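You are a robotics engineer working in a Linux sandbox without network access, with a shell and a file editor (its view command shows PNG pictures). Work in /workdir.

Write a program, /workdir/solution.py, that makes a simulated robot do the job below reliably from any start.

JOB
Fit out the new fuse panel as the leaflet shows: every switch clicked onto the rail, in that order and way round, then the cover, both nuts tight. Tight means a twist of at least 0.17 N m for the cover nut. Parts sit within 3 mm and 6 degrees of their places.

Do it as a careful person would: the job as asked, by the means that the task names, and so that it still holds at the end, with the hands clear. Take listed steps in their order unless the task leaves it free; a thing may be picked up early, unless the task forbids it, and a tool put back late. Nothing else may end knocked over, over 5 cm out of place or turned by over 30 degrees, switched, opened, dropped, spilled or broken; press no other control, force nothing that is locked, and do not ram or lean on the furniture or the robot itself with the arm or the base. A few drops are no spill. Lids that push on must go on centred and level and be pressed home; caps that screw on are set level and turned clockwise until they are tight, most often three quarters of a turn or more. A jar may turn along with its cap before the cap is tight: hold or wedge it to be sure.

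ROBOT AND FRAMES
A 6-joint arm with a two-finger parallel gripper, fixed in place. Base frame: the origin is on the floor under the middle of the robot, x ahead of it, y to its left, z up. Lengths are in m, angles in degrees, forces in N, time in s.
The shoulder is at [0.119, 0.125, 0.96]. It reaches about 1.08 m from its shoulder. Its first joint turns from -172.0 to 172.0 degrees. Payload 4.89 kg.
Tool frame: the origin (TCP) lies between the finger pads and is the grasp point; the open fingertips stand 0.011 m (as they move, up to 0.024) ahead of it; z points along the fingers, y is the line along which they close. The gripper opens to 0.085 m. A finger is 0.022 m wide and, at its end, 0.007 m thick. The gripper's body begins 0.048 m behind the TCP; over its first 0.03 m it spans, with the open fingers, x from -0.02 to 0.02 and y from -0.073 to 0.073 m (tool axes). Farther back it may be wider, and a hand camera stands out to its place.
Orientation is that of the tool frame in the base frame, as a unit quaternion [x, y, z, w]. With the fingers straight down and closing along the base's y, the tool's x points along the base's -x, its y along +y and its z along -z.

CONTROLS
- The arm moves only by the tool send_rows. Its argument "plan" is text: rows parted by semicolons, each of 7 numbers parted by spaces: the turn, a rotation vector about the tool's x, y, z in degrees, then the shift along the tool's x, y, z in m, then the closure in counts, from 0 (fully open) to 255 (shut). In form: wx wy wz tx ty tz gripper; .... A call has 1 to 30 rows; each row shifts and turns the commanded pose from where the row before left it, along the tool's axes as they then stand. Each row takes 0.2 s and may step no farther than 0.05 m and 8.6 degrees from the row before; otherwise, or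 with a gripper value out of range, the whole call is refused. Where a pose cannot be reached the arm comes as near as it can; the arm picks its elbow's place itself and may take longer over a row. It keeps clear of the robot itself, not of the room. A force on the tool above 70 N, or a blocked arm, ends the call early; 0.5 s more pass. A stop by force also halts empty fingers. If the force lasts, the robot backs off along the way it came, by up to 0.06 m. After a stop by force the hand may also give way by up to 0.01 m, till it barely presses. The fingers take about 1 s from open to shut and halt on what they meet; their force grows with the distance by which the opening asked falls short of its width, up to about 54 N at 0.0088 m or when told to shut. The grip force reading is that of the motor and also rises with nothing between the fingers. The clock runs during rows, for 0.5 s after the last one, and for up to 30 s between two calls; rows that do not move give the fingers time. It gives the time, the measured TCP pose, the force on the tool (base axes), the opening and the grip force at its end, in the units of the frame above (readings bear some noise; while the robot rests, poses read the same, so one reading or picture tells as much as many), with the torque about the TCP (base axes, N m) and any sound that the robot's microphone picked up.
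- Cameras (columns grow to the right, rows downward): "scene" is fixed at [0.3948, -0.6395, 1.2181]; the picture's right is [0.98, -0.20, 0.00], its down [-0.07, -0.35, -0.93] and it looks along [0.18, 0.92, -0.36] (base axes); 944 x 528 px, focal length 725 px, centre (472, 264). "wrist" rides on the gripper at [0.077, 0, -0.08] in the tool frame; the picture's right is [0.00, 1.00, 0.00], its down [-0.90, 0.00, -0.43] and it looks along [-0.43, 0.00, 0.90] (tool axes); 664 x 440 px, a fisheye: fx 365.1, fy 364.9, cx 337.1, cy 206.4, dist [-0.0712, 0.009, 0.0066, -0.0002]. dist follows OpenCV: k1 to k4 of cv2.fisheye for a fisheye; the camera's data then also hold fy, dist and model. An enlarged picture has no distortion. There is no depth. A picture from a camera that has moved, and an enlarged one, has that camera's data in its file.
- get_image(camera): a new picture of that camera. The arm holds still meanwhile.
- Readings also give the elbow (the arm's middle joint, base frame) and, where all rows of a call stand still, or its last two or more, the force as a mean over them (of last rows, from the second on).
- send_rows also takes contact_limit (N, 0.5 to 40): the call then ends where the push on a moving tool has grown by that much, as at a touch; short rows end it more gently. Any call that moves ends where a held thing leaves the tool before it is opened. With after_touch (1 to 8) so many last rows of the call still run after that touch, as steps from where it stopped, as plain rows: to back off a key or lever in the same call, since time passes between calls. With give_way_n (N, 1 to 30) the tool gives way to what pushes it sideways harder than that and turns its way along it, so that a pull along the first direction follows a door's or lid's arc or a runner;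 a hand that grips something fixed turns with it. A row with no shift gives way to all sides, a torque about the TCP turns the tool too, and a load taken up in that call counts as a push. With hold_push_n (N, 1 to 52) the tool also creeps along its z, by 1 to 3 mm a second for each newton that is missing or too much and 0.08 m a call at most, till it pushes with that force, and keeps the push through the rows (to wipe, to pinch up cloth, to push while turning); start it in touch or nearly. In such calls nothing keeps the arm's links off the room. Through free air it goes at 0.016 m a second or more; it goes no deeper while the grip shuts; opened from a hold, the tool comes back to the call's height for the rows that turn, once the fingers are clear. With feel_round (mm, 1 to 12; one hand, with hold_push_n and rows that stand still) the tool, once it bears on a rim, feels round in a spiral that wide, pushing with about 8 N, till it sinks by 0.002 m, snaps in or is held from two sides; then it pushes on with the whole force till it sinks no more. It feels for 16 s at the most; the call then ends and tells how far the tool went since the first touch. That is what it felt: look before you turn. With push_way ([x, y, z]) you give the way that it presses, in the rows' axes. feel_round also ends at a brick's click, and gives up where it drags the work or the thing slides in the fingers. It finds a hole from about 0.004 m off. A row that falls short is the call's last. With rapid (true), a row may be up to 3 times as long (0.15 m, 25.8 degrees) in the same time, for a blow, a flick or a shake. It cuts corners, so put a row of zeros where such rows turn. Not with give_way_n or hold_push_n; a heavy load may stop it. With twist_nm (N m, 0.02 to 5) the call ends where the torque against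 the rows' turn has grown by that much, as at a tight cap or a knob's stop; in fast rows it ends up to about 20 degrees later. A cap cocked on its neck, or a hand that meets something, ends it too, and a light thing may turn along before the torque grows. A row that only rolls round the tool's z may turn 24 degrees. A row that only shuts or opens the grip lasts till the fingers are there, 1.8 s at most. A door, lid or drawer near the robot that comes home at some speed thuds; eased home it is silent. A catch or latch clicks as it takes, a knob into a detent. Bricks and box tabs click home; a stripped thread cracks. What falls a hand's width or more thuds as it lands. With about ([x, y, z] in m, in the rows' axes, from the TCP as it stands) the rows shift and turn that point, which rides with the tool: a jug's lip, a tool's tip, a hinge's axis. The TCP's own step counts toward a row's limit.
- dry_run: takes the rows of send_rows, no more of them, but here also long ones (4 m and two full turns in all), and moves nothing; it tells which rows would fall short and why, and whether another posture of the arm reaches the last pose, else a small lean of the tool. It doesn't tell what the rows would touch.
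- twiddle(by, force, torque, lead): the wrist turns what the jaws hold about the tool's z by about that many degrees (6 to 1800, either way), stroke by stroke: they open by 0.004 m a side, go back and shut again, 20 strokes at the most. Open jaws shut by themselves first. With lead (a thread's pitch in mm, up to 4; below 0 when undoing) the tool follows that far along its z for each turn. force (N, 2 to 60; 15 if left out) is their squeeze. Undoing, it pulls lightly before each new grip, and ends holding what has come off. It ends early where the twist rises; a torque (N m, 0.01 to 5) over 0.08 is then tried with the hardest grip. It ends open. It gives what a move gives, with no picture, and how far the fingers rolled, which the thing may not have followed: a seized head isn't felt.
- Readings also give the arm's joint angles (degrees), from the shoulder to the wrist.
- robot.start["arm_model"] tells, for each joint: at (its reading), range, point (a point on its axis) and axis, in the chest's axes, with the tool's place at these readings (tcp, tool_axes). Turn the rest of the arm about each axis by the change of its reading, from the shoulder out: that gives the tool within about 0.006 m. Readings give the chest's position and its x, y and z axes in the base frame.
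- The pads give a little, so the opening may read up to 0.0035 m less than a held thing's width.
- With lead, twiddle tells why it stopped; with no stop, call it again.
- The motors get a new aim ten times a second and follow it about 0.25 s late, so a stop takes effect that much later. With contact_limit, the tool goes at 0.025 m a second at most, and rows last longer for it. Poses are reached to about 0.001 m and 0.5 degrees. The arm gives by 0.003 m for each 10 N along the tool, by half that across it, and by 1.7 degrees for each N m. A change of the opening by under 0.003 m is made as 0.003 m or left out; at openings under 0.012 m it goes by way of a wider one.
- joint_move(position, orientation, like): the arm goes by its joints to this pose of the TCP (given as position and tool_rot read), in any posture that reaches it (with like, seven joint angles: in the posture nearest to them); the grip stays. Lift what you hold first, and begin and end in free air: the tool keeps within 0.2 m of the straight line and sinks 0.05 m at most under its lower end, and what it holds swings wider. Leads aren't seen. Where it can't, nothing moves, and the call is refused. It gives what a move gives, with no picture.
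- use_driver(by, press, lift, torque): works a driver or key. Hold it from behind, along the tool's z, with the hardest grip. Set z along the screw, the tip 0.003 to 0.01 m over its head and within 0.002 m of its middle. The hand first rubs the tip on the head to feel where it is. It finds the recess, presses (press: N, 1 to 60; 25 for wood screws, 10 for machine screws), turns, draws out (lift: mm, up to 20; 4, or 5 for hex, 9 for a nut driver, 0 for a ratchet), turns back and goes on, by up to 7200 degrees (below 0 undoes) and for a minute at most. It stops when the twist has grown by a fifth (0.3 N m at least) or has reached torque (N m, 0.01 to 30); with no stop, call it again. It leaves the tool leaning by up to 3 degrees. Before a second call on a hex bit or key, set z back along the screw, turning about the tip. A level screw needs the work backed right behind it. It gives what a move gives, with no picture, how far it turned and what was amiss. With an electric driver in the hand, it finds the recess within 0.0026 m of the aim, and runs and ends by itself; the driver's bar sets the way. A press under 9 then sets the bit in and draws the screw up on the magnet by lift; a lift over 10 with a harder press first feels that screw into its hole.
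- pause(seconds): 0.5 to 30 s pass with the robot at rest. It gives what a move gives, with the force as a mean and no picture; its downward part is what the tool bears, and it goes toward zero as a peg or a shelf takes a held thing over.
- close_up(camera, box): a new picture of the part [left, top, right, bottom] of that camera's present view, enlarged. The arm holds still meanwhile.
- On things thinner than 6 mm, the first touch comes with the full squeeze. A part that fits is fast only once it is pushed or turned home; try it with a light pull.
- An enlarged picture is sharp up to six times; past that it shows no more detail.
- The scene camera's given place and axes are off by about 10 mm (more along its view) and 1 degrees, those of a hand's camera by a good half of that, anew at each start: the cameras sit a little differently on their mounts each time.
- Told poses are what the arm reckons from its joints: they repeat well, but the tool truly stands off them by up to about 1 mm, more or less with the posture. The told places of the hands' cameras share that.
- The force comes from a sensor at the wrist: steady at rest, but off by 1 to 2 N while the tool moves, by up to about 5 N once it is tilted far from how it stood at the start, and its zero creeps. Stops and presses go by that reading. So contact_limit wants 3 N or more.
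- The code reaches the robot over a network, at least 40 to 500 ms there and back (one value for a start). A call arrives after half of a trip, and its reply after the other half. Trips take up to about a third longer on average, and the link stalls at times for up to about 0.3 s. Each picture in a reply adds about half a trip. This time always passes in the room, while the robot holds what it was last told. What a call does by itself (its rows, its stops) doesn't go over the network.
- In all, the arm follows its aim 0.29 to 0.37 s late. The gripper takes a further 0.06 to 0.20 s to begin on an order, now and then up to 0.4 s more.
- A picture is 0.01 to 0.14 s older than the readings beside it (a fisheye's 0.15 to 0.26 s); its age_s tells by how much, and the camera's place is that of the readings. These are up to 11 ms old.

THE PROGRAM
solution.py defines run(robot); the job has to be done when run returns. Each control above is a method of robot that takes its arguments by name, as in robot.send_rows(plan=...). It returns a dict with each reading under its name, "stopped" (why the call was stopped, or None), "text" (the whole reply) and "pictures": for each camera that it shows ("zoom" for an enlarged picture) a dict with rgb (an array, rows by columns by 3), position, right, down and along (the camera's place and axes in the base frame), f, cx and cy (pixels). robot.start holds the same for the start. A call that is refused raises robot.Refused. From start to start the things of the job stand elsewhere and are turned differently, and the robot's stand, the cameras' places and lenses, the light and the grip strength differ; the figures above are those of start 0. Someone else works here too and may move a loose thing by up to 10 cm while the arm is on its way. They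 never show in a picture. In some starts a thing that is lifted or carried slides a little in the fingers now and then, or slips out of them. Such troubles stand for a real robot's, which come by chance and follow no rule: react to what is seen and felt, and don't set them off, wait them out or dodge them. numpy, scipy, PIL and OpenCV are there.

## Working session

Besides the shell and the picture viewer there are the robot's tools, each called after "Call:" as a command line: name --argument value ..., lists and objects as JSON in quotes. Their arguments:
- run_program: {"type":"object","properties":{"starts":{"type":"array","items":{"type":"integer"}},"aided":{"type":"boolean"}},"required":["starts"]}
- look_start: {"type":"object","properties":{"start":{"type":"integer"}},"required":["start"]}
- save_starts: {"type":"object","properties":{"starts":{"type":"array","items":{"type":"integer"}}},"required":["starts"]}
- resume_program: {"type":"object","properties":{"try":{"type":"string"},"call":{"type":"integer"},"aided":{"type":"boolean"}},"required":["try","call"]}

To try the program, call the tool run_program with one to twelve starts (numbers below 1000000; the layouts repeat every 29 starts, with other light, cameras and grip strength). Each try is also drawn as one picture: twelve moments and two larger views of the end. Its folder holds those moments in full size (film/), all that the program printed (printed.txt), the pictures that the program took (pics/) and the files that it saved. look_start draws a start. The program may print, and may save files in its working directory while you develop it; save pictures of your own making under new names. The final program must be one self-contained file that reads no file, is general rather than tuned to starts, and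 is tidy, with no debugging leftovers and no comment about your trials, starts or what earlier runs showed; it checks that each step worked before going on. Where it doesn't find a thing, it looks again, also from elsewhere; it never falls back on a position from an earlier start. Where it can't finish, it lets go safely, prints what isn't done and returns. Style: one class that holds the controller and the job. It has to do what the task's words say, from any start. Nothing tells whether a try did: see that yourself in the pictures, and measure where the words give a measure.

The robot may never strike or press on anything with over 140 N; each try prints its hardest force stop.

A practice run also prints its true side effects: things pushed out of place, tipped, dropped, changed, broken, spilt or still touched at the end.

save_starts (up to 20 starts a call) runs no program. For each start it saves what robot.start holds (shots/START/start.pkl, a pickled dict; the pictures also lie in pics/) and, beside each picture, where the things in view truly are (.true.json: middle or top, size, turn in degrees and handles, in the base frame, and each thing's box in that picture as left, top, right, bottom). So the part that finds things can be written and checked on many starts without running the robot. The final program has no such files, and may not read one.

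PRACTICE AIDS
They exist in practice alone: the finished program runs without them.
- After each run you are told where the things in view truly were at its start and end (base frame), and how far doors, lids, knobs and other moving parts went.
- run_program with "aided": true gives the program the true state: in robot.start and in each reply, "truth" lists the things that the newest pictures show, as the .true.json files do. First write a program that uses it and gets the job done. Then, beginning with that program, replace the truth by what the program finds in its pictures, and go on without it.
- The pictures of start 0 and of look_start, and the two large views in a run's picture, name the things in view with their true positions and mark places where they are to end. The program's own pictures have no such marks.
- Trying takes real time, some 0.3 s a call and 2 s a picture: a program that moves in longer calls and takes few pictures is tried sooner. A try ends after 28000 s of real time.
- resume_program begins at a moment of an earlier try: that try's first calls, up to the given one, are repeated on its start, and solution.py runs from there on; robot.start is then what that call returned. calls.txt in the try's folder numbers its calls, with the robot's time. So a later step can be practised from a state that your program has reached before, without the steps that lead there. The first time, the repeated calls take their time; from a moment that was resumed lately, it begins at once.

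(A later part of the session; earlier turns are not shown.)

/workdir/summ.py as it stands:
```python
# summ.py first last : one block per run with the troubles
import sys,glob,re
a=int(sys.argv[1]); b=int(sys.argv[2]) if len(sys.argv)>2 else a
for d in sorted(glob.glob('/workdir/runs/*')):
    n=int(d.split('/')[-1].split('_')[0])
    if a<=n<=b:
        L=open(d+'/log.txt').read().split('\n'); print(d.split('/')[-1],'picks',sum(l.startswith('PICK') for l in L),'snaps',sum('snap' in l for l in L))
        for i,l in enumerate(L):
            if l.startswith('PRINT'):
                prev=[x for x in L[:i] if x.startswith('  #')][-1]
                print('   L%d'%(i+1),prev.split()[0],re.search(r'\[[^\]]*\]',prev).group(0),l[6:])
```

```bash
cd /workdir && sed -n 290,300p src/d_job.py; ls runs | tail -12; ls runs/028_start5 | head -30; grep -n "FIT_\|RECOVER" runs/028_start5/log.txt; sed -n 1,75p runs/028_start5/log.txt | cut -c1-230
```

```text
        pads = self.tool @ shift(z=fingertip(self.opening) - 8)
        spin = {'nut': 0, 'cover': 0.5}.get(self.held.kind, 0.6)
        near, far = (fit(thing, self.tool @ self.in_hand, [view], slack, self.world(), pads) for slack in
                     ([0.6, 0.6, 0.6, 0.6, 1, spin], [7, 1, 7, 1, 12, spin]))
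        pose, support, _ = far if far[1] > near[1] + 0.04 else near
        if support < 0.48:
            raise RuntimeError(f'the {self.held.kind} part has shifted in the fingers')
        self.in_hand = inv(self.tool) @ pose

    def sight(self):
        """Measures the held part and returns the box's pose, both from one picture."""
022_start30
023_start4
024_start4
025_start4
026_start4
027_start4
028_start3
028_start5
028_start6
028_start7
028_start8
028_start9
calls.txt
film
film.png
fits.pkl
log.txt
pics
printed.txt
solution.py
state_fit_cover_326.pkl
state_fit_nut-1_343.pkl
state_fit_nut1_471.pkl
state_fit_nut1_492.pkl
state_fit_switch0_34.pkl
state_fit_switch1_78.pkl
state_fit_switch2_102.pkl
state_fit_switch3_127.pkl
state_fit_switch4_168.pkl
state_fit_switch5_191.pkl
state_fit_switch6_234.pkl
state_fit_switch7_256.pkl
state_fit_switch8_279.pkl
state_fit_switch9_304.pkl
state_recover0nut_471.pkl
stock1.pkl
stock2.pkl
view10.pkl
view105.pkl
view108.pkl
view113.pkl
view116.pkl
4:FIT_SWITCH #34 0
101:FIT_SWITCH #78 1
141:FIT_SWITCH #102 2
186:FIT_SWITCH #127 3
266:FIT_SWITCH #168 4
313:FIT_SWITCH #191 5
391:FIT_SWITCH #234 6
431:FIT_SWITCH #256 7
471:FIT_SWITCH #279 8
514:FIT_SWITCH #304 9
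553:FIT_COVER #326
585:FIT_NUT #343 -1
753:FIT_NUT #471 1
755:RECOVER #471 0 nut
759:FIT_NUT #492 1
  #1 t2 3  [ 559.7   37.4 1110.1] lag [0.3 0.1 0.1] [ 0. -0.  0.] F [-0.3  0.5 -0. ] w85.0   
  #2 t3 2  [ 559.7   37.4 1110. ] lag [0.3 0.1 0. ] [ 0. -0.  0.] F [ 0.   0.6 -0.1] w85.0   
STOCK 29.2s mount [-8.42  2.95 -1.22  0.58  0.03  0.04] box [615.3  474.03 740.16] missing ['nut'] [('cover', [41.0, -201.0, 0.0]), ('nut', [411.0, -65.0, -0.0]), ('red', [369.0, -202.0, 18.0]), ('yellow', [-345.0, -67.0, 0.0]), (
FIT_SWITCH #34 0
PLAN_MOVE #34 red
   plan 4.4s width 45 grip [  19.9     0.     72.38   -0.   -140.     -0.  ] goal [ 380.   -210.      0.      0.      0.    165.01]
PICK #34 red
  #35 t83 2  [-11.7  11.1 238.2] lag [-0.  -0.1  0.1] [-0.02 -0.01 -0.07] F [-1.6  0.9  0.7] w54.2   
  #37 t92 31  [ 474.2 -256.3   77. ] lag [-1.2 -2.4  0.6] [ 0.04 -0.02 -0.24] F [-3.8  0.5  2.2] w54.2   
CONFIRM #37 red
      fit dbl sup 0.53 n 227 [-0.22 -0.29  0.92  0.1  -0.   -0.  ]
      fit cov sup 0.85 n 29 [ 0.78  4.63  0.11 -0.    0.   -1.13]
      fit nut sup 0.80 n 68 [ 0.37  0.41  0.   -0.   -0.   -0.  ]
      fit brk sup 0.58 n 86 [-0.07 -0.31 -0.01 -0.   -0.   -0.18]
      fit brk sup 0.51 n 70 [-1.28 -0.6   0.35  0.   -0.    0.32]
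      fit brk sup 0.60 n 153 [-0.11  0.61 -0.17 -0.    0.    1.24]
      fit brk sup 0.62 n 154 [-1.55  0.56 -0.34  0.    0.   -0.31]
      fit dbl sup 0.78 n 41 [-0.84  0.49  0.24 -0.   -0.   -0.1 ]
      fit brk sup 0.68 n 192 [-2.73  2.27  0.21 -0.    0.    0.6 ]
      fit brk sup 0.74 n 176 [-1.43  3.87  0.07 -0.    0.    0.04]
      fit brk sup 0.60 n 117 [ 0.1  -0.54  0.1  -0.    0.   -0.76]
      fit brk sup 0.56 n 36 [-0.02 -0.44  0.11 -0.   -0.    0.24]
  #39 t94 3  [ 456.9 -245.    58.2] lag [-0.3 -0.6 -0.2] [ 0.04 -0.02 -0.34] F [-2.9  0.2  2. ] w54.2   
  #40 t96 5 {'contact_limit': 6} [ 434.9 -234.1   37.8] lag [-0.3 -0.4  0. ] [ 0.04 -0.02 -0.34] F [-3.4 -0.   2.2] w54.2   
CONFIRM #40 red
      fit dbl sup 0.65 n 144 [ 0.16 -0.15 -0.96 -0.15 -0.   -0.  ]
      fit nut sup 0.71 n 63 [ 0.68 -0.06 -0.08 -0.   -0.   -0.  ]
      fit brk sup 0.70 n 83 [-0.93  1.16 -0.24 -0.    0.    1.16]
      fit brk sup 0.65 n 89 [-1.6   0.58 -0.1   0.   -0.    0.53]
      fit brk sup 0.63 n 104 [-1.21  1.27  0.11 -0.    0.    0.71]
      fit brk sup 0.67 n 36 [ 1.05  0.39 -0.1   0.    0.    0.17]
  #42 t99 2  [ 435.  -234.2   37.8] lag [-0.2 -0.5  0. ] [ 0.04 -0.02 -0.34] F [-3.2  0.1  2.3] w44.9   
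  #43 t101 5  [ 434.8 -233.9   50.1] lag [-0.4 -0.2  0.3] [-0.1  -0.14 -0.41] F [-2.9  0.4 -0.1] w44.9   
  #44 t103 3  [ 434.4 -233.9   78.1] lag [-0.8 -0.2  0.3] [-0.07 -0.03 -0.3 ] F [-3.3 -0.4  0. ] w44.9   
SET_DOWN #44
  #45 t108 20  [ 360.3 -205.   108.5] lag [-0.4 -0.1  0.1] [ 0.15  0.12 -0.31] F [ 1.8 -0.2 -2.4] w44.9   
MEASURE_HELD #46
      fit dbl sup 0.68 n 136 [ 0.62  0.06  0.13  0.58 -0.3   0.01]
      fit dbl sup 0.70 n 135 [ 0.44  0.18 -0.34  0.74 -0.07 -0.07]
   slide [-0.7  -0.67  0.47 -0.6  -0.29 -0.47]
  #47 t110 3  [ 360.9 -205.7   81.2] lag [ 0.1 -0.1  0.1] [-0.06 -0.01 -0.27] F [ 2.1 -0.1 -2.3] w44.9   
MEASURE_HELD #48
      fit dbl sup 0.70 n 147 [ 0.55  0.4   0.09  0.1  -0.33 -0.06]
      fit dbl sup 0.70 n 131 [-0.01  0.49 -0.8   0.26  0.21 -0.13]
   slide [-0.67 -0.42  0.22 -0.72 -0.62 -0.49]
  #49 t112 3  [ 360.6 -205.5   77.2] lag [-0.4 -0.2  0.3] [-0.26  0.02 -0.33] F [ 2.5 -0.2 -2. ] w44.9   
  #50 t114 6 {'contact_limit': 4} [ 361.  -205.5   73.3] lag [ 0.  -0.2  0. ] [-0.36 -0.01 -0.36] F [ 2.1 -0.2  0.7] w44.9  stopped in row 6: the force on the tool changed by 
LET_GO #50
  #51 t116 2  [ 361.  -205.5   73.3] lag [ 0.  -0.2  0. ] [-0.36 -0.01 -0.36] F [ 2.  -0.2  0.2] w54.2   
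  #52 t118 6  [ 322.8 -196.4  118.9] lag [-0.3 -0.4  0.1] [-0.36 -0.01 -0.36] F [ 2.3  0.1 -0. ] w54.2   
CONFIRM #52 red
      fit dbl sup 0.60 n 227 [-0.95  0.36 -0.22  0.    0.   -0.39]
      fit nut sup 0.79 n 70 [ 0.34  0.49 -0.03  0.   -0.    0.  ]
      fit brk sup 0.63 n 149 [ 0.22 -0.27 -0.02 -0.    0.    0.14]
PICK #53 red
  #54 t120 2  [ 322.8 -196.5  118.8] lag [-0.2 -0.5 -0. ] [-0.36 -0.01 -0.36] F [2.4 0.2 0. ] w54.2   
  #55 t123 9  [ 380.7 -210.3  130.2] lag [-0.1  0.3 -0.4] [ 0.03 -0.11 -0.18] F [-1.1  0.1  0.2] w54.2   
CONFIRM #55 red
      fit dbl sup 0.67 n 259 [ 0.19 -0.08 -0.22  0.   -0.   -0.12]
      fit cov sup 0.94 n 69 [-0.21  0.08  0.04  0.   -0.    0.09]
      fit nut sup 0.76 n 74 [ 0.34  0.72 -0.03  0.    0.   -0.  ]
      fit brk sup 0.74 n 66 [ 0.21  0.62 -0.04  0.    0.   -0.27]
      fit brk sup 0.67 n 222 [-0.42  0.35 -0.13  0.    0.    0.26]
  #57 t126 3  [ 380.5 -210.4  103.1] lag [-0.2  0.1  0.5] [ 0.03 -0.11 -0.  ] F [-0.7  0.1  0.2] w54.2   
  #58 t128 4 {'contact_limit': 6} [ 380.3 -210.7   70.8] lag [-0.3 -0.2  0.2] [ 0.03 -0.11 -0.  ] F [-0.4 -0.   0.4] w54.2   
CONFIRM #58 red
      fit dbl sup 0.71 n 228 [ 0.06  0.15 -0.34  0.   -0.   -0.03]
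      fit nut sup 0.76 n 9 [ 0.89  0.75  0.01 -0.    0.   -0.  ]
      fit brk sup 0.58 n 73 [-0.08  0.35 -0.03 -0.   -0.    0.22]
  #60 t131 2  [ 380.3 -210.7   71.1] lag [-0.4 -0.3  0.5] [-0.11 -0.03 -0.  ] F [-0.5 -0.4  0.7] w44.9   
  #61 t133 5  [ 380.1 -210.7   82.3] lag [-0.6 -0.2 -0.3] [-0.11 -0.03 -0.  ] F [-0.6 -0.3 -2.5] w44.9   
  #62 t134 3  [ 380.3 -210.5  110.8] lag [-0.3 -0.1  0.2] [-0.11 -0.03 -0.  ] F [-1.  -0.2 -1.8] w44.9   
  #63 t141 28  [-86.5   2.5 175. ] lag [ 1.2  2.5 -0.6] [-0.04  0.09 -0.19] F [-0.7 -0.1 -1.6] w44.9   
SIGHT #63
MEASURE_HELD #64
```

View /workdir/start0/pics/000_scene.png

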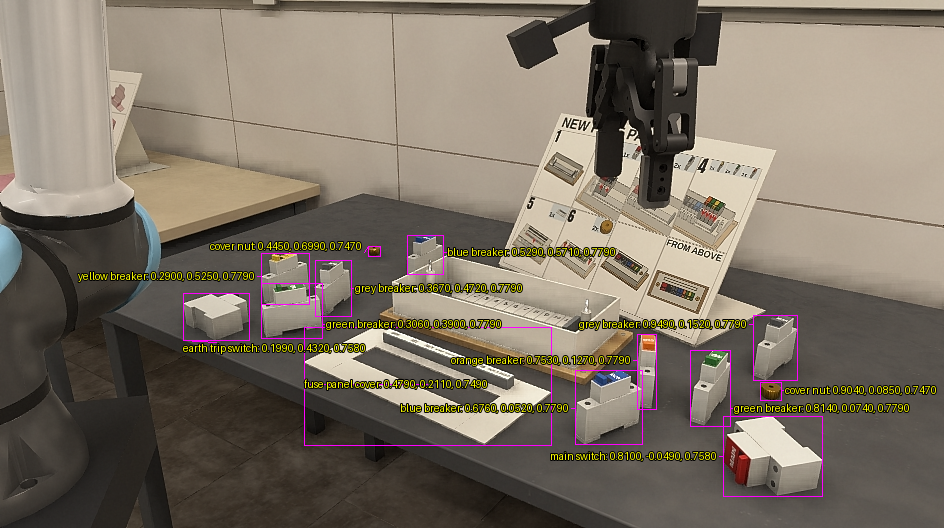

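```bash
cd /workdir && sed -n '76,100p;553,640p' runs/028_start5/log.txt | grep -v "fit brk\|fit nut sup.*n [0-9]\{1,2\} " | cut -c1-200; echo ...; sed -n '735,753p' runs/028_start5/log.txt | cut -c1-200
```

```text
      fit dbl sup 0.61 n 207 [-0.09  0.4  -0.5   0.38 -0.38  0.12]
      fit dbl sup 0.57 n 207 [-0.38  0.45 -0.05  0.45  0.34  0.1 ]
   slide [ 0.81 -0.07  1.04 -0.28 -0.44 -0.1 ]
      fit box sup 0.90 n 245 [-0.01 -0.12 -0.03  0.02  0.02  0.01]
  #65 t143 3  [-87.1   1.8 168. ] lag [ 0.   1.9 -0.1] [-0.13 -0.13 -0.44] F [-0.5  0.  -1.4] w44.9   
  #66 t147 7 {'contact_limit': 8} [-86.8   1.1  98.5] lag [ 0.3  1.2 -0.6] [-0.13 -0.13 -0.44] F [-0.2 -0.2 -1.2] w44.9   
SIGHT #66
MEASURE_HELD #67
      fit dbl sup 0.58 n 200 [ 0.39  0.1   0.08  0.12 -0.18  0.1 ]
      fit dbl sup 0.52 n 189 [-3.06  0.55  0.79  0.48  2.89  0.2 ]
   slide [ 0.64 -0.12  0.95 -0.4  -0.63 -0.2 ]
      fit box sup 0.86 n 232 [ 0.01 -0.   -0.06  0.04  0.03  0.  ]
  #68 t149 3  [-89.4   1.4  98.7] lag [ 0.9  1.3 -0.3] [ 0.2   0.02 -0.44] F [-0.8 -0.2 -1.6] w44.9   
  #69 t151 3  [-89.8   0.1  98.9] lag [ 1.1  0.9 -0.3] [-0.04  0.   -0.23] F [-0.2 -0.  -1.8] w44.9   
  #70 t153 3  [-89.7   0.2  99. ] lag [ 1.4  1.  -0.2] [-0.04  0.04 -0.21] F [-0.7 -0.1 -1.8] w44.9   
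  #71 t154 3  [-90.3   0.3  98.8] lag [ 1.2  1.2 -0.4] [ 0.11 -0.36 -0.2 ] F [ 1.8  0.2 -1.8] w44.9   
  #72 t157 6 {'contact_limit': 7} [-90.3   0.1  90.4] lag [1.1 1.  2.7] [ 0.11 -0.36 -0.2 ] F [2.8 0.  2.8] w44.9   
PRESS_HOME #72
  #73 t159 5  [-90.3   0.4  90.2] lag [1.1 1.2 7.5] [-0.  -0.4 -0.3] F [ 2.7 -2.  13. ] w44.9   
  #74 t161 5  [-90.3   0.6  90. ] lag [ 1.2  1.5 12.3] [-0.04 -0.3  -0.2 ] F [ 2.6 -4.  22.9] w44.9   
  #75 t163 5  [-90.2  -0.2  88.9] lag [ 1.3  0.7 16.2] [ 0.15 -0.46 -0.2 ] F [ 2.3 -9.6 31.9] w44.9 snap  
  #76 t165 6  [-90.2  -0.2  88.9] lag [ 1.3  0.7 -0.5] [ 0.15 -0.46 -0.2 ] F [ 2.5 -2.4 -1. ] w44.9   
LET_GO #76
  #77 t167 2  [-90.9   0.1  88.9] lag [ 0.6  1.  -0.5] [-0.05  0.32 -0.2 ] F [ 0.  -0.6 -0. ] w53.8   
  #78 t169 5  [-90.8   0.5 149.5] lag [-0.   1.   0.1] [-0.05  0.32 -0.2 ] F [-0.8 -0.3  0.2] w54.2   
FIT_COVER #326
PICK #326 cover
  #327 t642 2  [104.2   0.1 148.8] lag [-1.5  0.  -0.3] [-0.17 -0.27 -0.01] F [-0.8 -0.8 -0.6] w22.6   
  #328 t645 10  [  37.  -155.2   89. ] lag [-1.1 -0.1 -0.3] [-0.06 -0.15 -0.02] F [-0.4 -0.2  0.3] w22.6   
CONFIRM #328 cover
      fit cov sup 0.77 n 251 [ 0.45  0.05 -0.14 -0.    0.   -0.03]
  #330 t647 3  [  37.9 -155.2   61.6] lag [-0.8 -0.2  0.3] [-0.06 -0.15  0.01] F [-0.6 -0.2  0. ] w22.6   
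  #331 t649 5 {'contact_limit': 6} [  38.1 -155.2   29.8] lag [-0.6 -0.1  0.5] [-0.06 -0.15  0.01] F [-1.  -0.4  0.2] w22.6   
CONFIRM #331 cover
      fit cov sup 0.78 n 153 [ 0.   -0.26 -0.22  0.    0.    0.02]
  #333 t652 2  [  38.1 -155.2   29.8] lag [-0.6 -0.1  0.5] [-0.06 -0.15  0.01] F [-0.8 -0.6  0.8] w16.0   
  #334 t654 5  [  38.2 -154.9   41.6] lag [-0.5  0.1  0.3] [-0.01 -0.26  0.01] F [-0.5 -0.2 -1.6] w16.0   
  #335 t656 3  [  37.9 -155.3   69.6] lag [-0.7 -0.2  0.3] [-0.01 -0.26  0.01] F [-0.3 -0.7 -1.7] w16.0   
  #336 t660 14  [ -1.3  46.3 141.6] lag [-0.8  0.3  0.3] [ 0.05 -0.11 -0.16] F [-0.3 -0.1 -1.2] w16.0   
SIGHT #336
MEASURE_HELD #337
      fit cov sup 0.76 n 139 [-0.01 -0.07  0.04  0.37  0.09  0.02]
      fit cov sup 0.76 n 139 [ 0.03 -0.06  0.13  0.48  0.02  0.04]
   slide [-0.57 -0.26  0.16 -0.43  0.24 -0.03]
      fit box sup 0.65 n 579 [-0.01 -0.87  0.49  0.04 -0.01  0.  ]
  #338 t662 3  [ -0.8  45.2 129.8] lag [-0.2 -0.1  0.3] [ 0.08  0.12 -0.14] F [-0.7 -0.7 -1.3] w16.0   
SIGHT #338
MEASURE_HELD #339
      fit cov sup 0.76 n 138 [-0.   -0.05  0.12  0.03 -0.01 -0.01]
      fit cov sup 0.76 n 138 [ 0.01 -0.04  0.14  0.06 -0.03 -0.  ]
   slide [-0.57 -0.33  0.03 -0.46  0.23 -0.02]
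      fit box sup 0.59 n 574 [-0.59  0.02  0.46 -0.07 -0.03 -0.06]
  #340 t664 3  [ -0.8  46.4 118.7] lag [ 0.3 -0.1 -0. ] [ 0.21  0.13 -0.09] F [-0.5 -0.3 -1.1] w16.0   
  #341 t668 13 {'contact_limit': 6} [-0.9 46.6 95.4] lag [0.3 0.1 1.8] [ 0.36  0.06 -0.05] F [-0.5 -2.3  2.6] w16.0   
LET_GO #341
  #342 t671 2  [-1.  47.2 95.8] lag [0.2 0.7 2.2] [ 0.51  0.   -0.09] F [-0.3  1.   0.6] w22.6   
  #343 t673 6  [ -1.4  46.4 153.8] lag [ 0.  -0.7  0.2] [-0.12 -0.26  0.06] F [-0.6 -0.5  0. ] w23.0   
FIT_NUT #343 -1
PICK #343 nut
  #344 t675 2  [ -1.4  46.4 153.7] lag [ 0.  -0.7  0.1] [-0.12 -0.26  0.06] F [-0.5 -0.3 -0.1] w33.1   
  #345 t679 15  [410.4 -65.2  90.6] lag [-0.6 -0.5  0.9] [ 0.04 -0.11 -0.02] F [-0.4 -0.4  0.3] w33.1   
CONFIRM #345 nut
  #347 t681 3  [410.9 -64.9  62.1] lag [-0.5 -0.7  0.4] [ 0.04 -0.11 -0.02] F [-1.  -0.3  0.2] w33.1   
  #348 t683 5 {'contact_limit': 6} [411.5 -64.5  30. ] lag [ 0.1 -0.3  0.3] [ 0.04 -0.11 -0.02] F [-0.8  0.1  0. ] w33.1   
CONFIRM #348 nut
  #350 t686 2  [411.5 -64.5  30. ] lag [ 0.1 -0.3  0.3] [ 0.04 -0.11 -0.02] F [-0.7  0.1  0.4] w23.8   
  #351 t688 5  [411.1 -64.8  41.4] lag [-0.4 -0.6 -0.3] [ 0.04 -0.11 -0.02] F [-1.  -0.5 -0.6] w23.8   
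  #352 t690 3  [411.  -64.4  69.9] lag [-0.4 -0.2  0.2] [ 0.04 -0.11 -0.02] F [-0.7 -0.5 -0.5] w23.8   
  #354 t700 43  [-135.3   -0.2  137.9] lag [-0.3 -0.  -0.1] [-0.1   0.06 -0.04] F [-0.7 -0.3  0. ] w23.8   
SIGHT #354
MEASURE_HELD #355
   slide [ 0.16 -0.06  0.43  0.01 -0.32 -0.02]
      fit box sup 0.53 n 435 [ 0.37  0.24  0.86  0.04 -0.15 -0.03]
  #356 t703 3  [-135.2    0.6  118.7] lag [-0.4  0.4  0.1] [-0.1   0.06 -0.04] F [-0.6 -0.6  0.1] w23.8   
SIGHT #356
MEASURE_HELD #357
   slide [ 0.09  0.04  0.57  0.02 -0.54 -0.02]
      fit box sup 0.55 n 366 [ 0.46  0.33  1.04 -0.07 -0.2   0.01]
  #358 t705 3  [-135.1    0.6  117.5] lag [-0.3 -0.  -0.3] [-0.1   0.06 -0.04] F [-0.6 -0.7  0.4] w23.8   
  #359 t708 11 {'contact_limit': 4} [-134.6    0.1  104. ] lag [ 0.2 -0.5  0. ] [-0.1   0.06 -0.04] F [-0.5 -1.2  0.5] w23.8  stopped in row 11: the force on the tool changed b 
  #360 t710 4 {'hold_push_n': 5} [-134.7    0.2  104. ] lag [ 0.1 -0.4  0. ] [-0.22 -0.13 -0.04] F [-1.3 -4.4  4.5] w23.8   
  #361 t716 26 {'hold_push_n': 5, 'twist_nm': 0.15} [-134.9   -0.   103.2] lag [-0.1 -0.6 -0.8] [0.02 0.11 0.01] F [-1.4 -4.9  5.2] w23.8   
LET_GO #361
  #362 t719 2  [-135.4   -0.1  103.7] lag [-0.6 -0.7 -0.3] [ 0.   -0.   -0.09] F [-2.2 -1.2  0.9] w33.1   
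  #363 t721 6  [-134.5    0.8  161.2] lag [ 0.3  0.2 -2.8] [ 0.   -0.   -0.09] F [-0.5 -0.3 -0.4] w33.1   
  #364 t724 11  [-134.5    0.8  128.7] lag [0.2 0.4 0.1] [-0.11 -0.04 -0.27] F [-0.5 -0.6  0.6] w33.1   
  #365 t726 2  [-134.5    0.8  128.8] lag [0.2 0.4 0.2] [-0.11 -0.04 -0.27] F [-0.3 -0.6  0.7] w30.4   
  #366 t728 7 {'contact_limit': 6} [-134.3    0.9   99.2] lag [0.4 0.5 0.6] [-0.21 -0.09 -0.27] F [-0.6 -0.4  0.1] w30.4   
  #367 t730 7  [-134.3    0.9   99.2] lag [0.4 0.4 0.6] [-0.09 -0.07 -0.17] F [-0.2 -0.3  0.5] w30.4   
  #368 t732 2  [-134.     0.4   99.3] lag [0.7 0.  0.7] [-0.19 -0.31 -0.17] F [ 1.3 -1.6  0.6] w24.2   
  #369 t735 8 {'twist_nm': 0.25} [-133.9   -0.8   98.9] lag [ 0.8 -1.2  1.3] [-0.23 -0.02  0.02] F [ 1.3 -6.4  3. ] w24.2   
      M 0.0 [-0.06, -0.07, 0.02]
  #370 t737 2  [-133.8   -0.8   98.9] lag [ 0.9 -1.3  1.3] [-0.23 -0.02 -0.07] F [-0.3 -0.2  0.5] w29.6   
  #371 t740 12  [-135.     0.6   98.8] lag [-0.3  0.1  0.2] [-0.07  0.09 -0.28] F [-0.5 -0.5  0.1] w29.6   
  #372 t742 2  [-134.3    0.1   99. ] lag [ 0.4 -0.4  0.4] [-0.16  0.01 -0.28] F [ 0.3 -2.3  0.5] w23.8   
  #373 t745 8 {'twist_nm': 0.25} [-134.3   -0.3   98.9] lag [ 0.4 -0.7  1.3] [-0.23 -0.02 -0.07] F [ 1.6 -6.6  3.1] w23.8   
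      M 0.02 [0.07, -0.08, 0.02]
  #374 t747 2  [-134.3   -0.3   98.9] lag [ 0.4 -0.8  1.3] [-0.11 -0.01 -0.07] F [ 0.1 -1.1  0.3] w30.4   
  #375 t751 12  [-134.7    0.7   98.6] lag [ 0.   0.3 -0. ] [-0.01 -0.16 -0.17] F [-0.4 -0.7 -0. ] w30.4   
  #376 t753 2  [-134.4    0.2   98.4] lag [ 0.3 -0.3 -0.2] [-0.19 -0.31 -0.28] F [ 0.6 -2.5  0.1] w23.8   
  #377 t755 8 {'twist_nm': 0.25} [-134.3   -0.5   98.3] lag [ 0.4 -0.9  0.7] [-0.23 -0.02  0.09] F [ 1.1 -5.8  1. ] w23.8   
      M -0.02 [0.0, -0.15, 0.02]
  #378 t757 2  [-134.3   -0.5   98.2] lag [ 0.4 -0.9  0.6] [-0.23 -0.02 -0.07] F [-0.7 -0.8  0.4] w30.4   
  #379 t761 12  [-134.5    0.5   99.2] lag [0.2 0.1 0.6] [-0.03 -0.32 -0.05] F [-0.2 -0.5  0.3] w30.4   
  #380 t763 2  [-134.2    0.1   99.1] lag [ 0.5 -0.4  0.5] [-0.11 -0.4  -0.05] F [ 0.7 -2.2  0.3] w24.2   
  #381 t765 8 {'twist_nm': 0.25} [-134.3   -0.5   99.2] lag [ 0.4 -1.   1.6] [-0.33 -0.14  0.02] F [ 1.8 -6.3  3.4] w24.2   
      M 0.01 [-0.03, 0.04, 0.03]
...
      M 0.01 [0.0, -0.15, 0.04]
  #458 t959 2  [-134.4   -0.5   98.9] lag [ 0.3 -1.   1.3] [-0.11 -0.01 -0.23] F [-0.4 -0.9 -0.1] w30.0   
  #459 t962 12  [-134.5    0.3   98.8] lag [ 0.1 -0.1  0.2] [-0.03 -0.32 -0.05] F [-0.8 -0.9  0.1] w30.0   
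  #460 t964 2  [-134.3   -0.1   98.9] lag [ 0.4 -0.6  0.3] [-0.03 -0.32 -0.17] F [ 0.3 -2.1  0.3] w24.2   
  #461 t967 8 {'twist_nm': 0.25} [-134.2   -0.5   98.7] lag [ 0.5 -0.9  1.1] [-0.33 -0.14  0.09] F [ 1.8 -6.   2.7] w24.2   
      M 0.01 [-0.11, 0.16, 0.03]
  #462 t969 2  [-134.1   -0.4   98.7] lag [ 0.6 -0.8  1.1] [-0.46 -0.04  0.09] F [-0.5 -0.7  0.2] w29.6   
  #463 t972 12  [-134.8    0.5   99. ] lag [-0.1  0.1  0.4] [ 0.    0.   -0.28] F [-0.8 -0.9  0. ] w29.6   
  #464 t974 2  [-134.3   -0.2   98.9] lag [ 0.4 -0.6  0.3] [-0.09 -0.07 -0.28] F [ 0.3 -2.3  0. ] w23.8   
  #465 t977 8 {'twist_nm': 0.25} [-134.3   -0.6   98.8] lag [ 0.4 -1.1  1.2] [-0.33 -0.14  0.09] F [ 1.3 -6.8  2.9] w23.8   
      M 0.02 [-0.01, -0.11, 0.02]
  #466 t979 2  [-134.3   -0.6   98.8] lag [ 0.4 -1.1  1.2] [-0.23 -0.02  0.02] F [-0.3 -0.9  0.5] w30.4   
  #467 t982 12  [-134.7    0.9   99.2] lag [0.  0.4 0.6] [-0.16  0.01 -0.05] F [-0.4 -0.6 -0. ] w30.4   
  #468 t985 2  [-134.1    0.    99.1] lag [ 0.6 -0.4  0.5] [-0.25 -0.06 -0.05] F [ 0.4 -2.1  0.5] w23.8   
  #469 t987 8 {'twist_nm': 0.25} [-135.1    0.2   98.9] lag [0. 0. 0.] [-0.  0.  0.] F [-1.5 -1.1  1.3] w23.0  stopped in row 8: the torque grew by the amount as 
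      M -0.01 [-0.11, 0.02, -0.24]
  #470 t989 2  [-135.1    0.    98.9] lag [ 0.  -0.1  0. ] [0.   0.   0.35] F [-0.6 -0.6  0.4] w30.0   
  #471 t991 4  [-135.2    0.   158.6] lag [-0.1 -0.1 -0.3] [0.   0.   0.35] F [-0.5 -1.1  0.2] w30.0   
FIT_NUT #471 1
```

```bash
cd /workdir && grep -h -A9 "^PRESS_HOME" runs/028_start*/log.txt | grep "snap\|pop" | awk '{print}' | cut -c1-190 | sed 's/  */ /g' | head -70; python3 summ.py 28
```

```text
 #125 t268 4 [-91. 0.6 88.7] lag [-0.1 0.9 18.3] [ 0.37 -0.23 -0.14] F [-3.3 -9.9 38.3] w44.8 snap 
 #199 t420 5 [-54.6 0.7 88.9] lag [ 0.8 -0.4 18.8] [ 0.43 -0.42 -0.44] F [-0.6 -8.5 37.9] w44.8 snap 
 #223 t464 5 [-23.6 1. 88.9] lag [ 1.2 -1.2 8.7] [ 0.31 -0.78 -0.17] F [ 3.9 -6.7 20. ] w44.8 snap 
 #247 t509 5 [-5.8 0.6 88.8] lag [0.4 0.1 8.9] [ 0.15 -0.66 -0.32] F [ 0.4 -5.4 18.8] w44.8 snap 
 #271 t551 5 [13.2 0.7 89.1] lag [ 0.9 0.1 11.3] [ 0.18 -0.16 -0.14] F [ 0.5 -6.6 23.7] w44.8 snap 
 #328 t668 5 [32.2 0.6 88.1] lag [ 0.4 -0.3 13.8] [ 0.16 -0.1 -0.2 ] F [-3.4 -7.6 29.9] w44.8 snap 
 #351 t710 5 [49.3 0.5 89.2] lag [ 1.2 -0.5 8.8] [ 0.16 -0.47 -0.16] F [ 1.2 -6.2 20. ] w44.8 snap 
 #376 t756 5 [69. 0.6 88.2] lag [ 0.9 -0.3 15.9] [ 0.08 -0.63 0.15] F [-0.4 -7.2 32.2] w44.8 snap 
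 #400 t800 5 [86. 0.6 88.1] lag [ 0.9 -0.7 11.1] [-0.14 -0.51 -0.03] F [-0.6 -7.1 23.2] w44.8 snap 
 #425 t845 5 [104.6 0.4 88.7] lag [ 0.7 -0.1 16.4] [-0.08 -0.31 0.02] F [-3. -3.7 31.5] w44.8 snap 
 #75 t163 5 [-90.2 -0.2 88.9] lag [ 1.3 0.7 16.2] [ 0.15 -0.46 -0.2 ] F [ 2.3 -9.6 31.9] w44.9 snap 
 #99 t211 5 [-54.2 -0.2 88.6] lag [ 0.4 -0.5 18.5] [ 0.19 -0.27 -0.04] F [ 0.6 -12.7 38.1] w45.2 snap 
 #124 t259 5 [-23.1 -0.2 88.1] lag [ 1. 0.2 13.5] [ 0.19 -0.48 -0.26] F [ 2.1 -5.4 27.6] w44.9 snap 
 #165 t335 5 [-4. -0.2 89.1] lag [0.9 1.5 6.9] [ 0.1 -0.82 -0.33] F [ 2.7 -3.8 12.6] w44.9 snap 
 #188 t378 5 [13.5 -0.2 88.3] lag [ 1.3 0.4 10.3] [ 0.2 -0.6 -0.45] F [ 0.7 -8.3 22.2] w45.2 snap 
 #231 t455 5 [32.2 -0.2 88.9] lag [ 0.8 -0.1 13.9] [-0.08 -0.66 -0.17] F [ 0.3 -7.7 28.1] w44.9 snap 
 #253 t497 5 [49.9 -0.2 88.6] lag [ 0.5 0.1 10.9] [ 0.02 -0.59 -0.05] F [ 0.2 -7.2 22.7] w44.9 snap 
 #276 t539 5 [67.9 -0.3 88.7] lag [ 0.3 0.3 16.2] [-0.02 -0.52 0.14] F [ 0.2 -9.8 33. ] w44.9 snap 
 #301 t588 5 [86.6 -0.2 87.6] lag [ 0.6 -1.3 13.7] [ 0.03 -0.65 0.1 ] F [-0.1 -9.4 27.5] w44.9 snap 
 #323 t633 5 [105.2 -0.1 88.6] lag [ 0.2 0.3 16.8] [ 0.28 -0.45 -0.02] F [-0.7 -7.9 31.3] w44.9 snap 
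 #56 t134 5 [-90.5 -0.2 88.9] lag [ 0.3 -0.3 15.7] [ 0.34 -0.35 -0.25] F [-0.9 -7.7 35.6] w44.7 snap 
 #99 t222 5 [-54.8 -0.3 89.3] lag [ 0.4 -1.1 13.7] [-0.36 -0.66 -0.07] F [ 0.8 -8.6 29. ] w44.7 snap 
 #128 t282 7 [-23.6 -0.2 92.8] lag [ 1.1 -0.9 -0.4] [ 0. 0.12 -0.03] F [ 6.8 -0.7 -0.2] w44.7 snap 
 #129 t284 3 [-23.7 -0.2 103.2] lag [ 1.1 -0.9 -1.3] [-0.02 -0.13 -0.03] F [ 4.1 -0. -4. ] w44.7 pop 
 #138 t301 5 [-22.5 -0.2 92.5] lag [ 0.3 -0.9 13.7] [ 0.23 -0.58 -0.09] F [ 1.7 -7.9 31.2] w44.7 snap 
 #162 t351 5 [-5. -0.2 93.3] lag [ 0.7 -0.8 10.4] [-0.1 -0.59 0.11] F [ 1.5 -6.7 22. ] w44.7 snap 
 #182 t392 5 [14. -0.3 88.6] lag [ 0.4 -0.2 6.3] [ 0.17 -0.44 0.11] F [ 0.5 -3.2 14.1] w44.7 snap 
 #204 t439 5 [32.7 -0.2 88.7] lag [ 0.5 0.2 13.7] [-0.07 -0.12 0.18] F [-3.1 -7.4 30.8] w44.7 snap 
 #228 t488 5 [50.1 -0.2 88.4] lag [ 0.8 0.1 10.8] [ 0.08 -0.71 0.02] F [ 2.7 -4.7 23.2] w44.7 snap 
 #252 t537 5 [68.3 -0.4 88.4] lag [ 0.6 -0.6 10.6] [ 0.23 -0.37 -0.14] F [ 0.4 -7. 23.4] w44.7 snap 
 #277 t590 5 [87. -0.2 88.4] lag [ 1.1 -0.1 15.2] [-0.02 -0.19 0.05] F [-0.5 -8.4 35.5] w44.7 snap 
 #299 t637 5 [104.6 -0.4 87.9] lag [ 0.3 -0.2 11.4] [ 0.12 -0.35 -0.08] F [ 2.1 -6.8 24.6] w44.7 snap 
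 #92 t158 5 [-90.1 0.5 89.1] lag [ 0.5 -0.5 15.9] [ 0.39 -0.51 -0.23] F [ 2. -10.9 33.5] w44.8 snap 
 #137 t242 5 [-53. 0.6 89. ] lag [ 1. -0.5 10.9] [ 0.07 -0.8 -0.22] F [ 4.6 -6.2 20.3] w44.8 snap 
 #161 t280 5 [-22.6 0.4 88.2] lag [ 1.1 -0. 10.1] [ 0.28 -0.81 -0.5 ] F [ 3. -4.5 21.2] w44.8 snap 
 #185 t318 5 [-5.1 0.2 88.2] lag [ 1.5 0.1 10.6] [ 0.04 -0.58 -0.4 ] F [ 4.2 -7.4 21.6] w44.8 snap 
 #209 t356 5 [14.6 0.5 88.2] lag [ 1.1 -0.4 8.8] [-0.07 -0.43 -0.27] F [ 1.2 -6. 18.4] w44.8 snap 
 #233 t394 5 [31.2 0.4 88.8] lag [ 0.3 -0.3 9.2] [-0.06 -0.3 -0.28] F [ 0. -6.6 19.6] w44.8 snap 
 #257 t430 5 [50.3 0.2 88.2] lag [ 1.5 0.4 11.3] [ 0.28 -0.84 -0.04] F [ 2.5 -5.6 22.7] w44.8 snap 
 #281 t468 5 [68.8 0.4 88.6] lag [ 1. -0.6 11.2] [ 0.02 -0.5 -0.05] F [ 2. -7.1 22.5] w44.8 snap 
 #305 t508 5 [87. 0.1 88.8] lag [ 1.7 -0.4 11.2] [ 0.33 -0.77 -0.03] F [ 4.7 -5. 21.4] w44.8 snap 
 #327 t542 5 [104.9 0.1 88.7] lag [0.5 0.1 6.5] [ 0.35 -0.3 -0.36] F [ 1.1 -1.4 12.3] w44.8 snap 
 #57 t122 5 [-90.5 0.1 88.9] lag [ 0.6 -0.6 18.2] [ 0.28 -0.39 -0.05] F [ -0.6 -11.7 39.8] w44.8 snap 
 #101 t203 4 [-54.3 0.3 88.2] lag [ 1.5 -1. 18.4] [ 0.34 -0.26 -0.31] F [-0.1 -9.9 39.4] w44.8 snap 
 #125 t246 5 [-22.2 0. 88. ] lag [ 0.3 -0.7 15.8] [ 0.42 -0.5 0.15] F [-1.6 -9.1 35. ] w44.8 snap 
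 #148 t289 5 [-4.5 0. 89. ] lag [ 0.3 0.5 10.8] [-0.22 -0.48 0.25] F [-0.6 -5.9 24.7] w44.8 snap 
 #171 t329 5 [13.5 -0.1 88.5] lag [ 1.1 -0.3 10.5] [ 0.3 -0.18 -0.18] F [ 1.1 -3. 24.6] w44.8 snap 
 #201 t382 5 [33. -0.1 88.3] lag [ 1. -0.9 6. ] [ 0.1 -0.74 -0.14] F [ 2. -2.8 13.1] w44.8 snap 
 #225 t424 5 [49.8 0.3 89.3] lag [ 0.7 -0.3 11.4] [ 0.32 -0.46 -0.22] F [-0.3 -7. 23.9] w44.8 snap 
 #249 t467 5 [69. -0. 88.5] lag [ 1.2 -0.8 10.8] [ 0.22 -0.78 -0.12] F [ 2.1 -5.4 22.1] w44.8 snap 
 #273 t512 5 [87. -0.2 88.4] lag [ 1.1 -1. 8.9] [-0.27 -0.48 -0.13] F [ 0.1 -4.6 18.6] w44.8 snap 
 #298 t557 5 [105.4 -0.3 88.3] lag [ 0.5 -0.4 16.4] [-0.05 -0.21 -0.03] F [-3. -7.8 33. ] w44.8 snap 
028_start3 picks 19 snaps 10
   L117 #80 [204.5  -0.3 199.4] red: the red part slipped out of the fingers
   L200 #138 [-453.8  -17.9  109.5] black: the black part slipped out of the fingers
   L437 #284 [-303.3   76.4  200.6] blue: the blue part slipped out of the fingers
028_start5 picks 16 snaps 10
   L754 #471 [-135.2    0.   158.6] nut: no nut part is in sight
028_start6 picks 15 snaps 11
   L730 #464 [338.  -62.   95.7] nut: the fingers met something on the way to the nut part
028_start7 picks 16 snaps 10
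028_start8 picks 0 snaps 0
   L5 #2 [ 505.7   65.  1109.9] red: no red part is in sight
   L14 #77 [303.8 -45.5 385.2] red: the red part was not found
   L23 #139 [ 446.6 -244.6  384. ] red: the red part was not found
   L32 #197 [ 386.1 -137.8  385.4] red: the red part was not found
   L33 #197 [ 386.1 -137.8  385.4] not done: red
028_start9 picks 14 snaps 10
```

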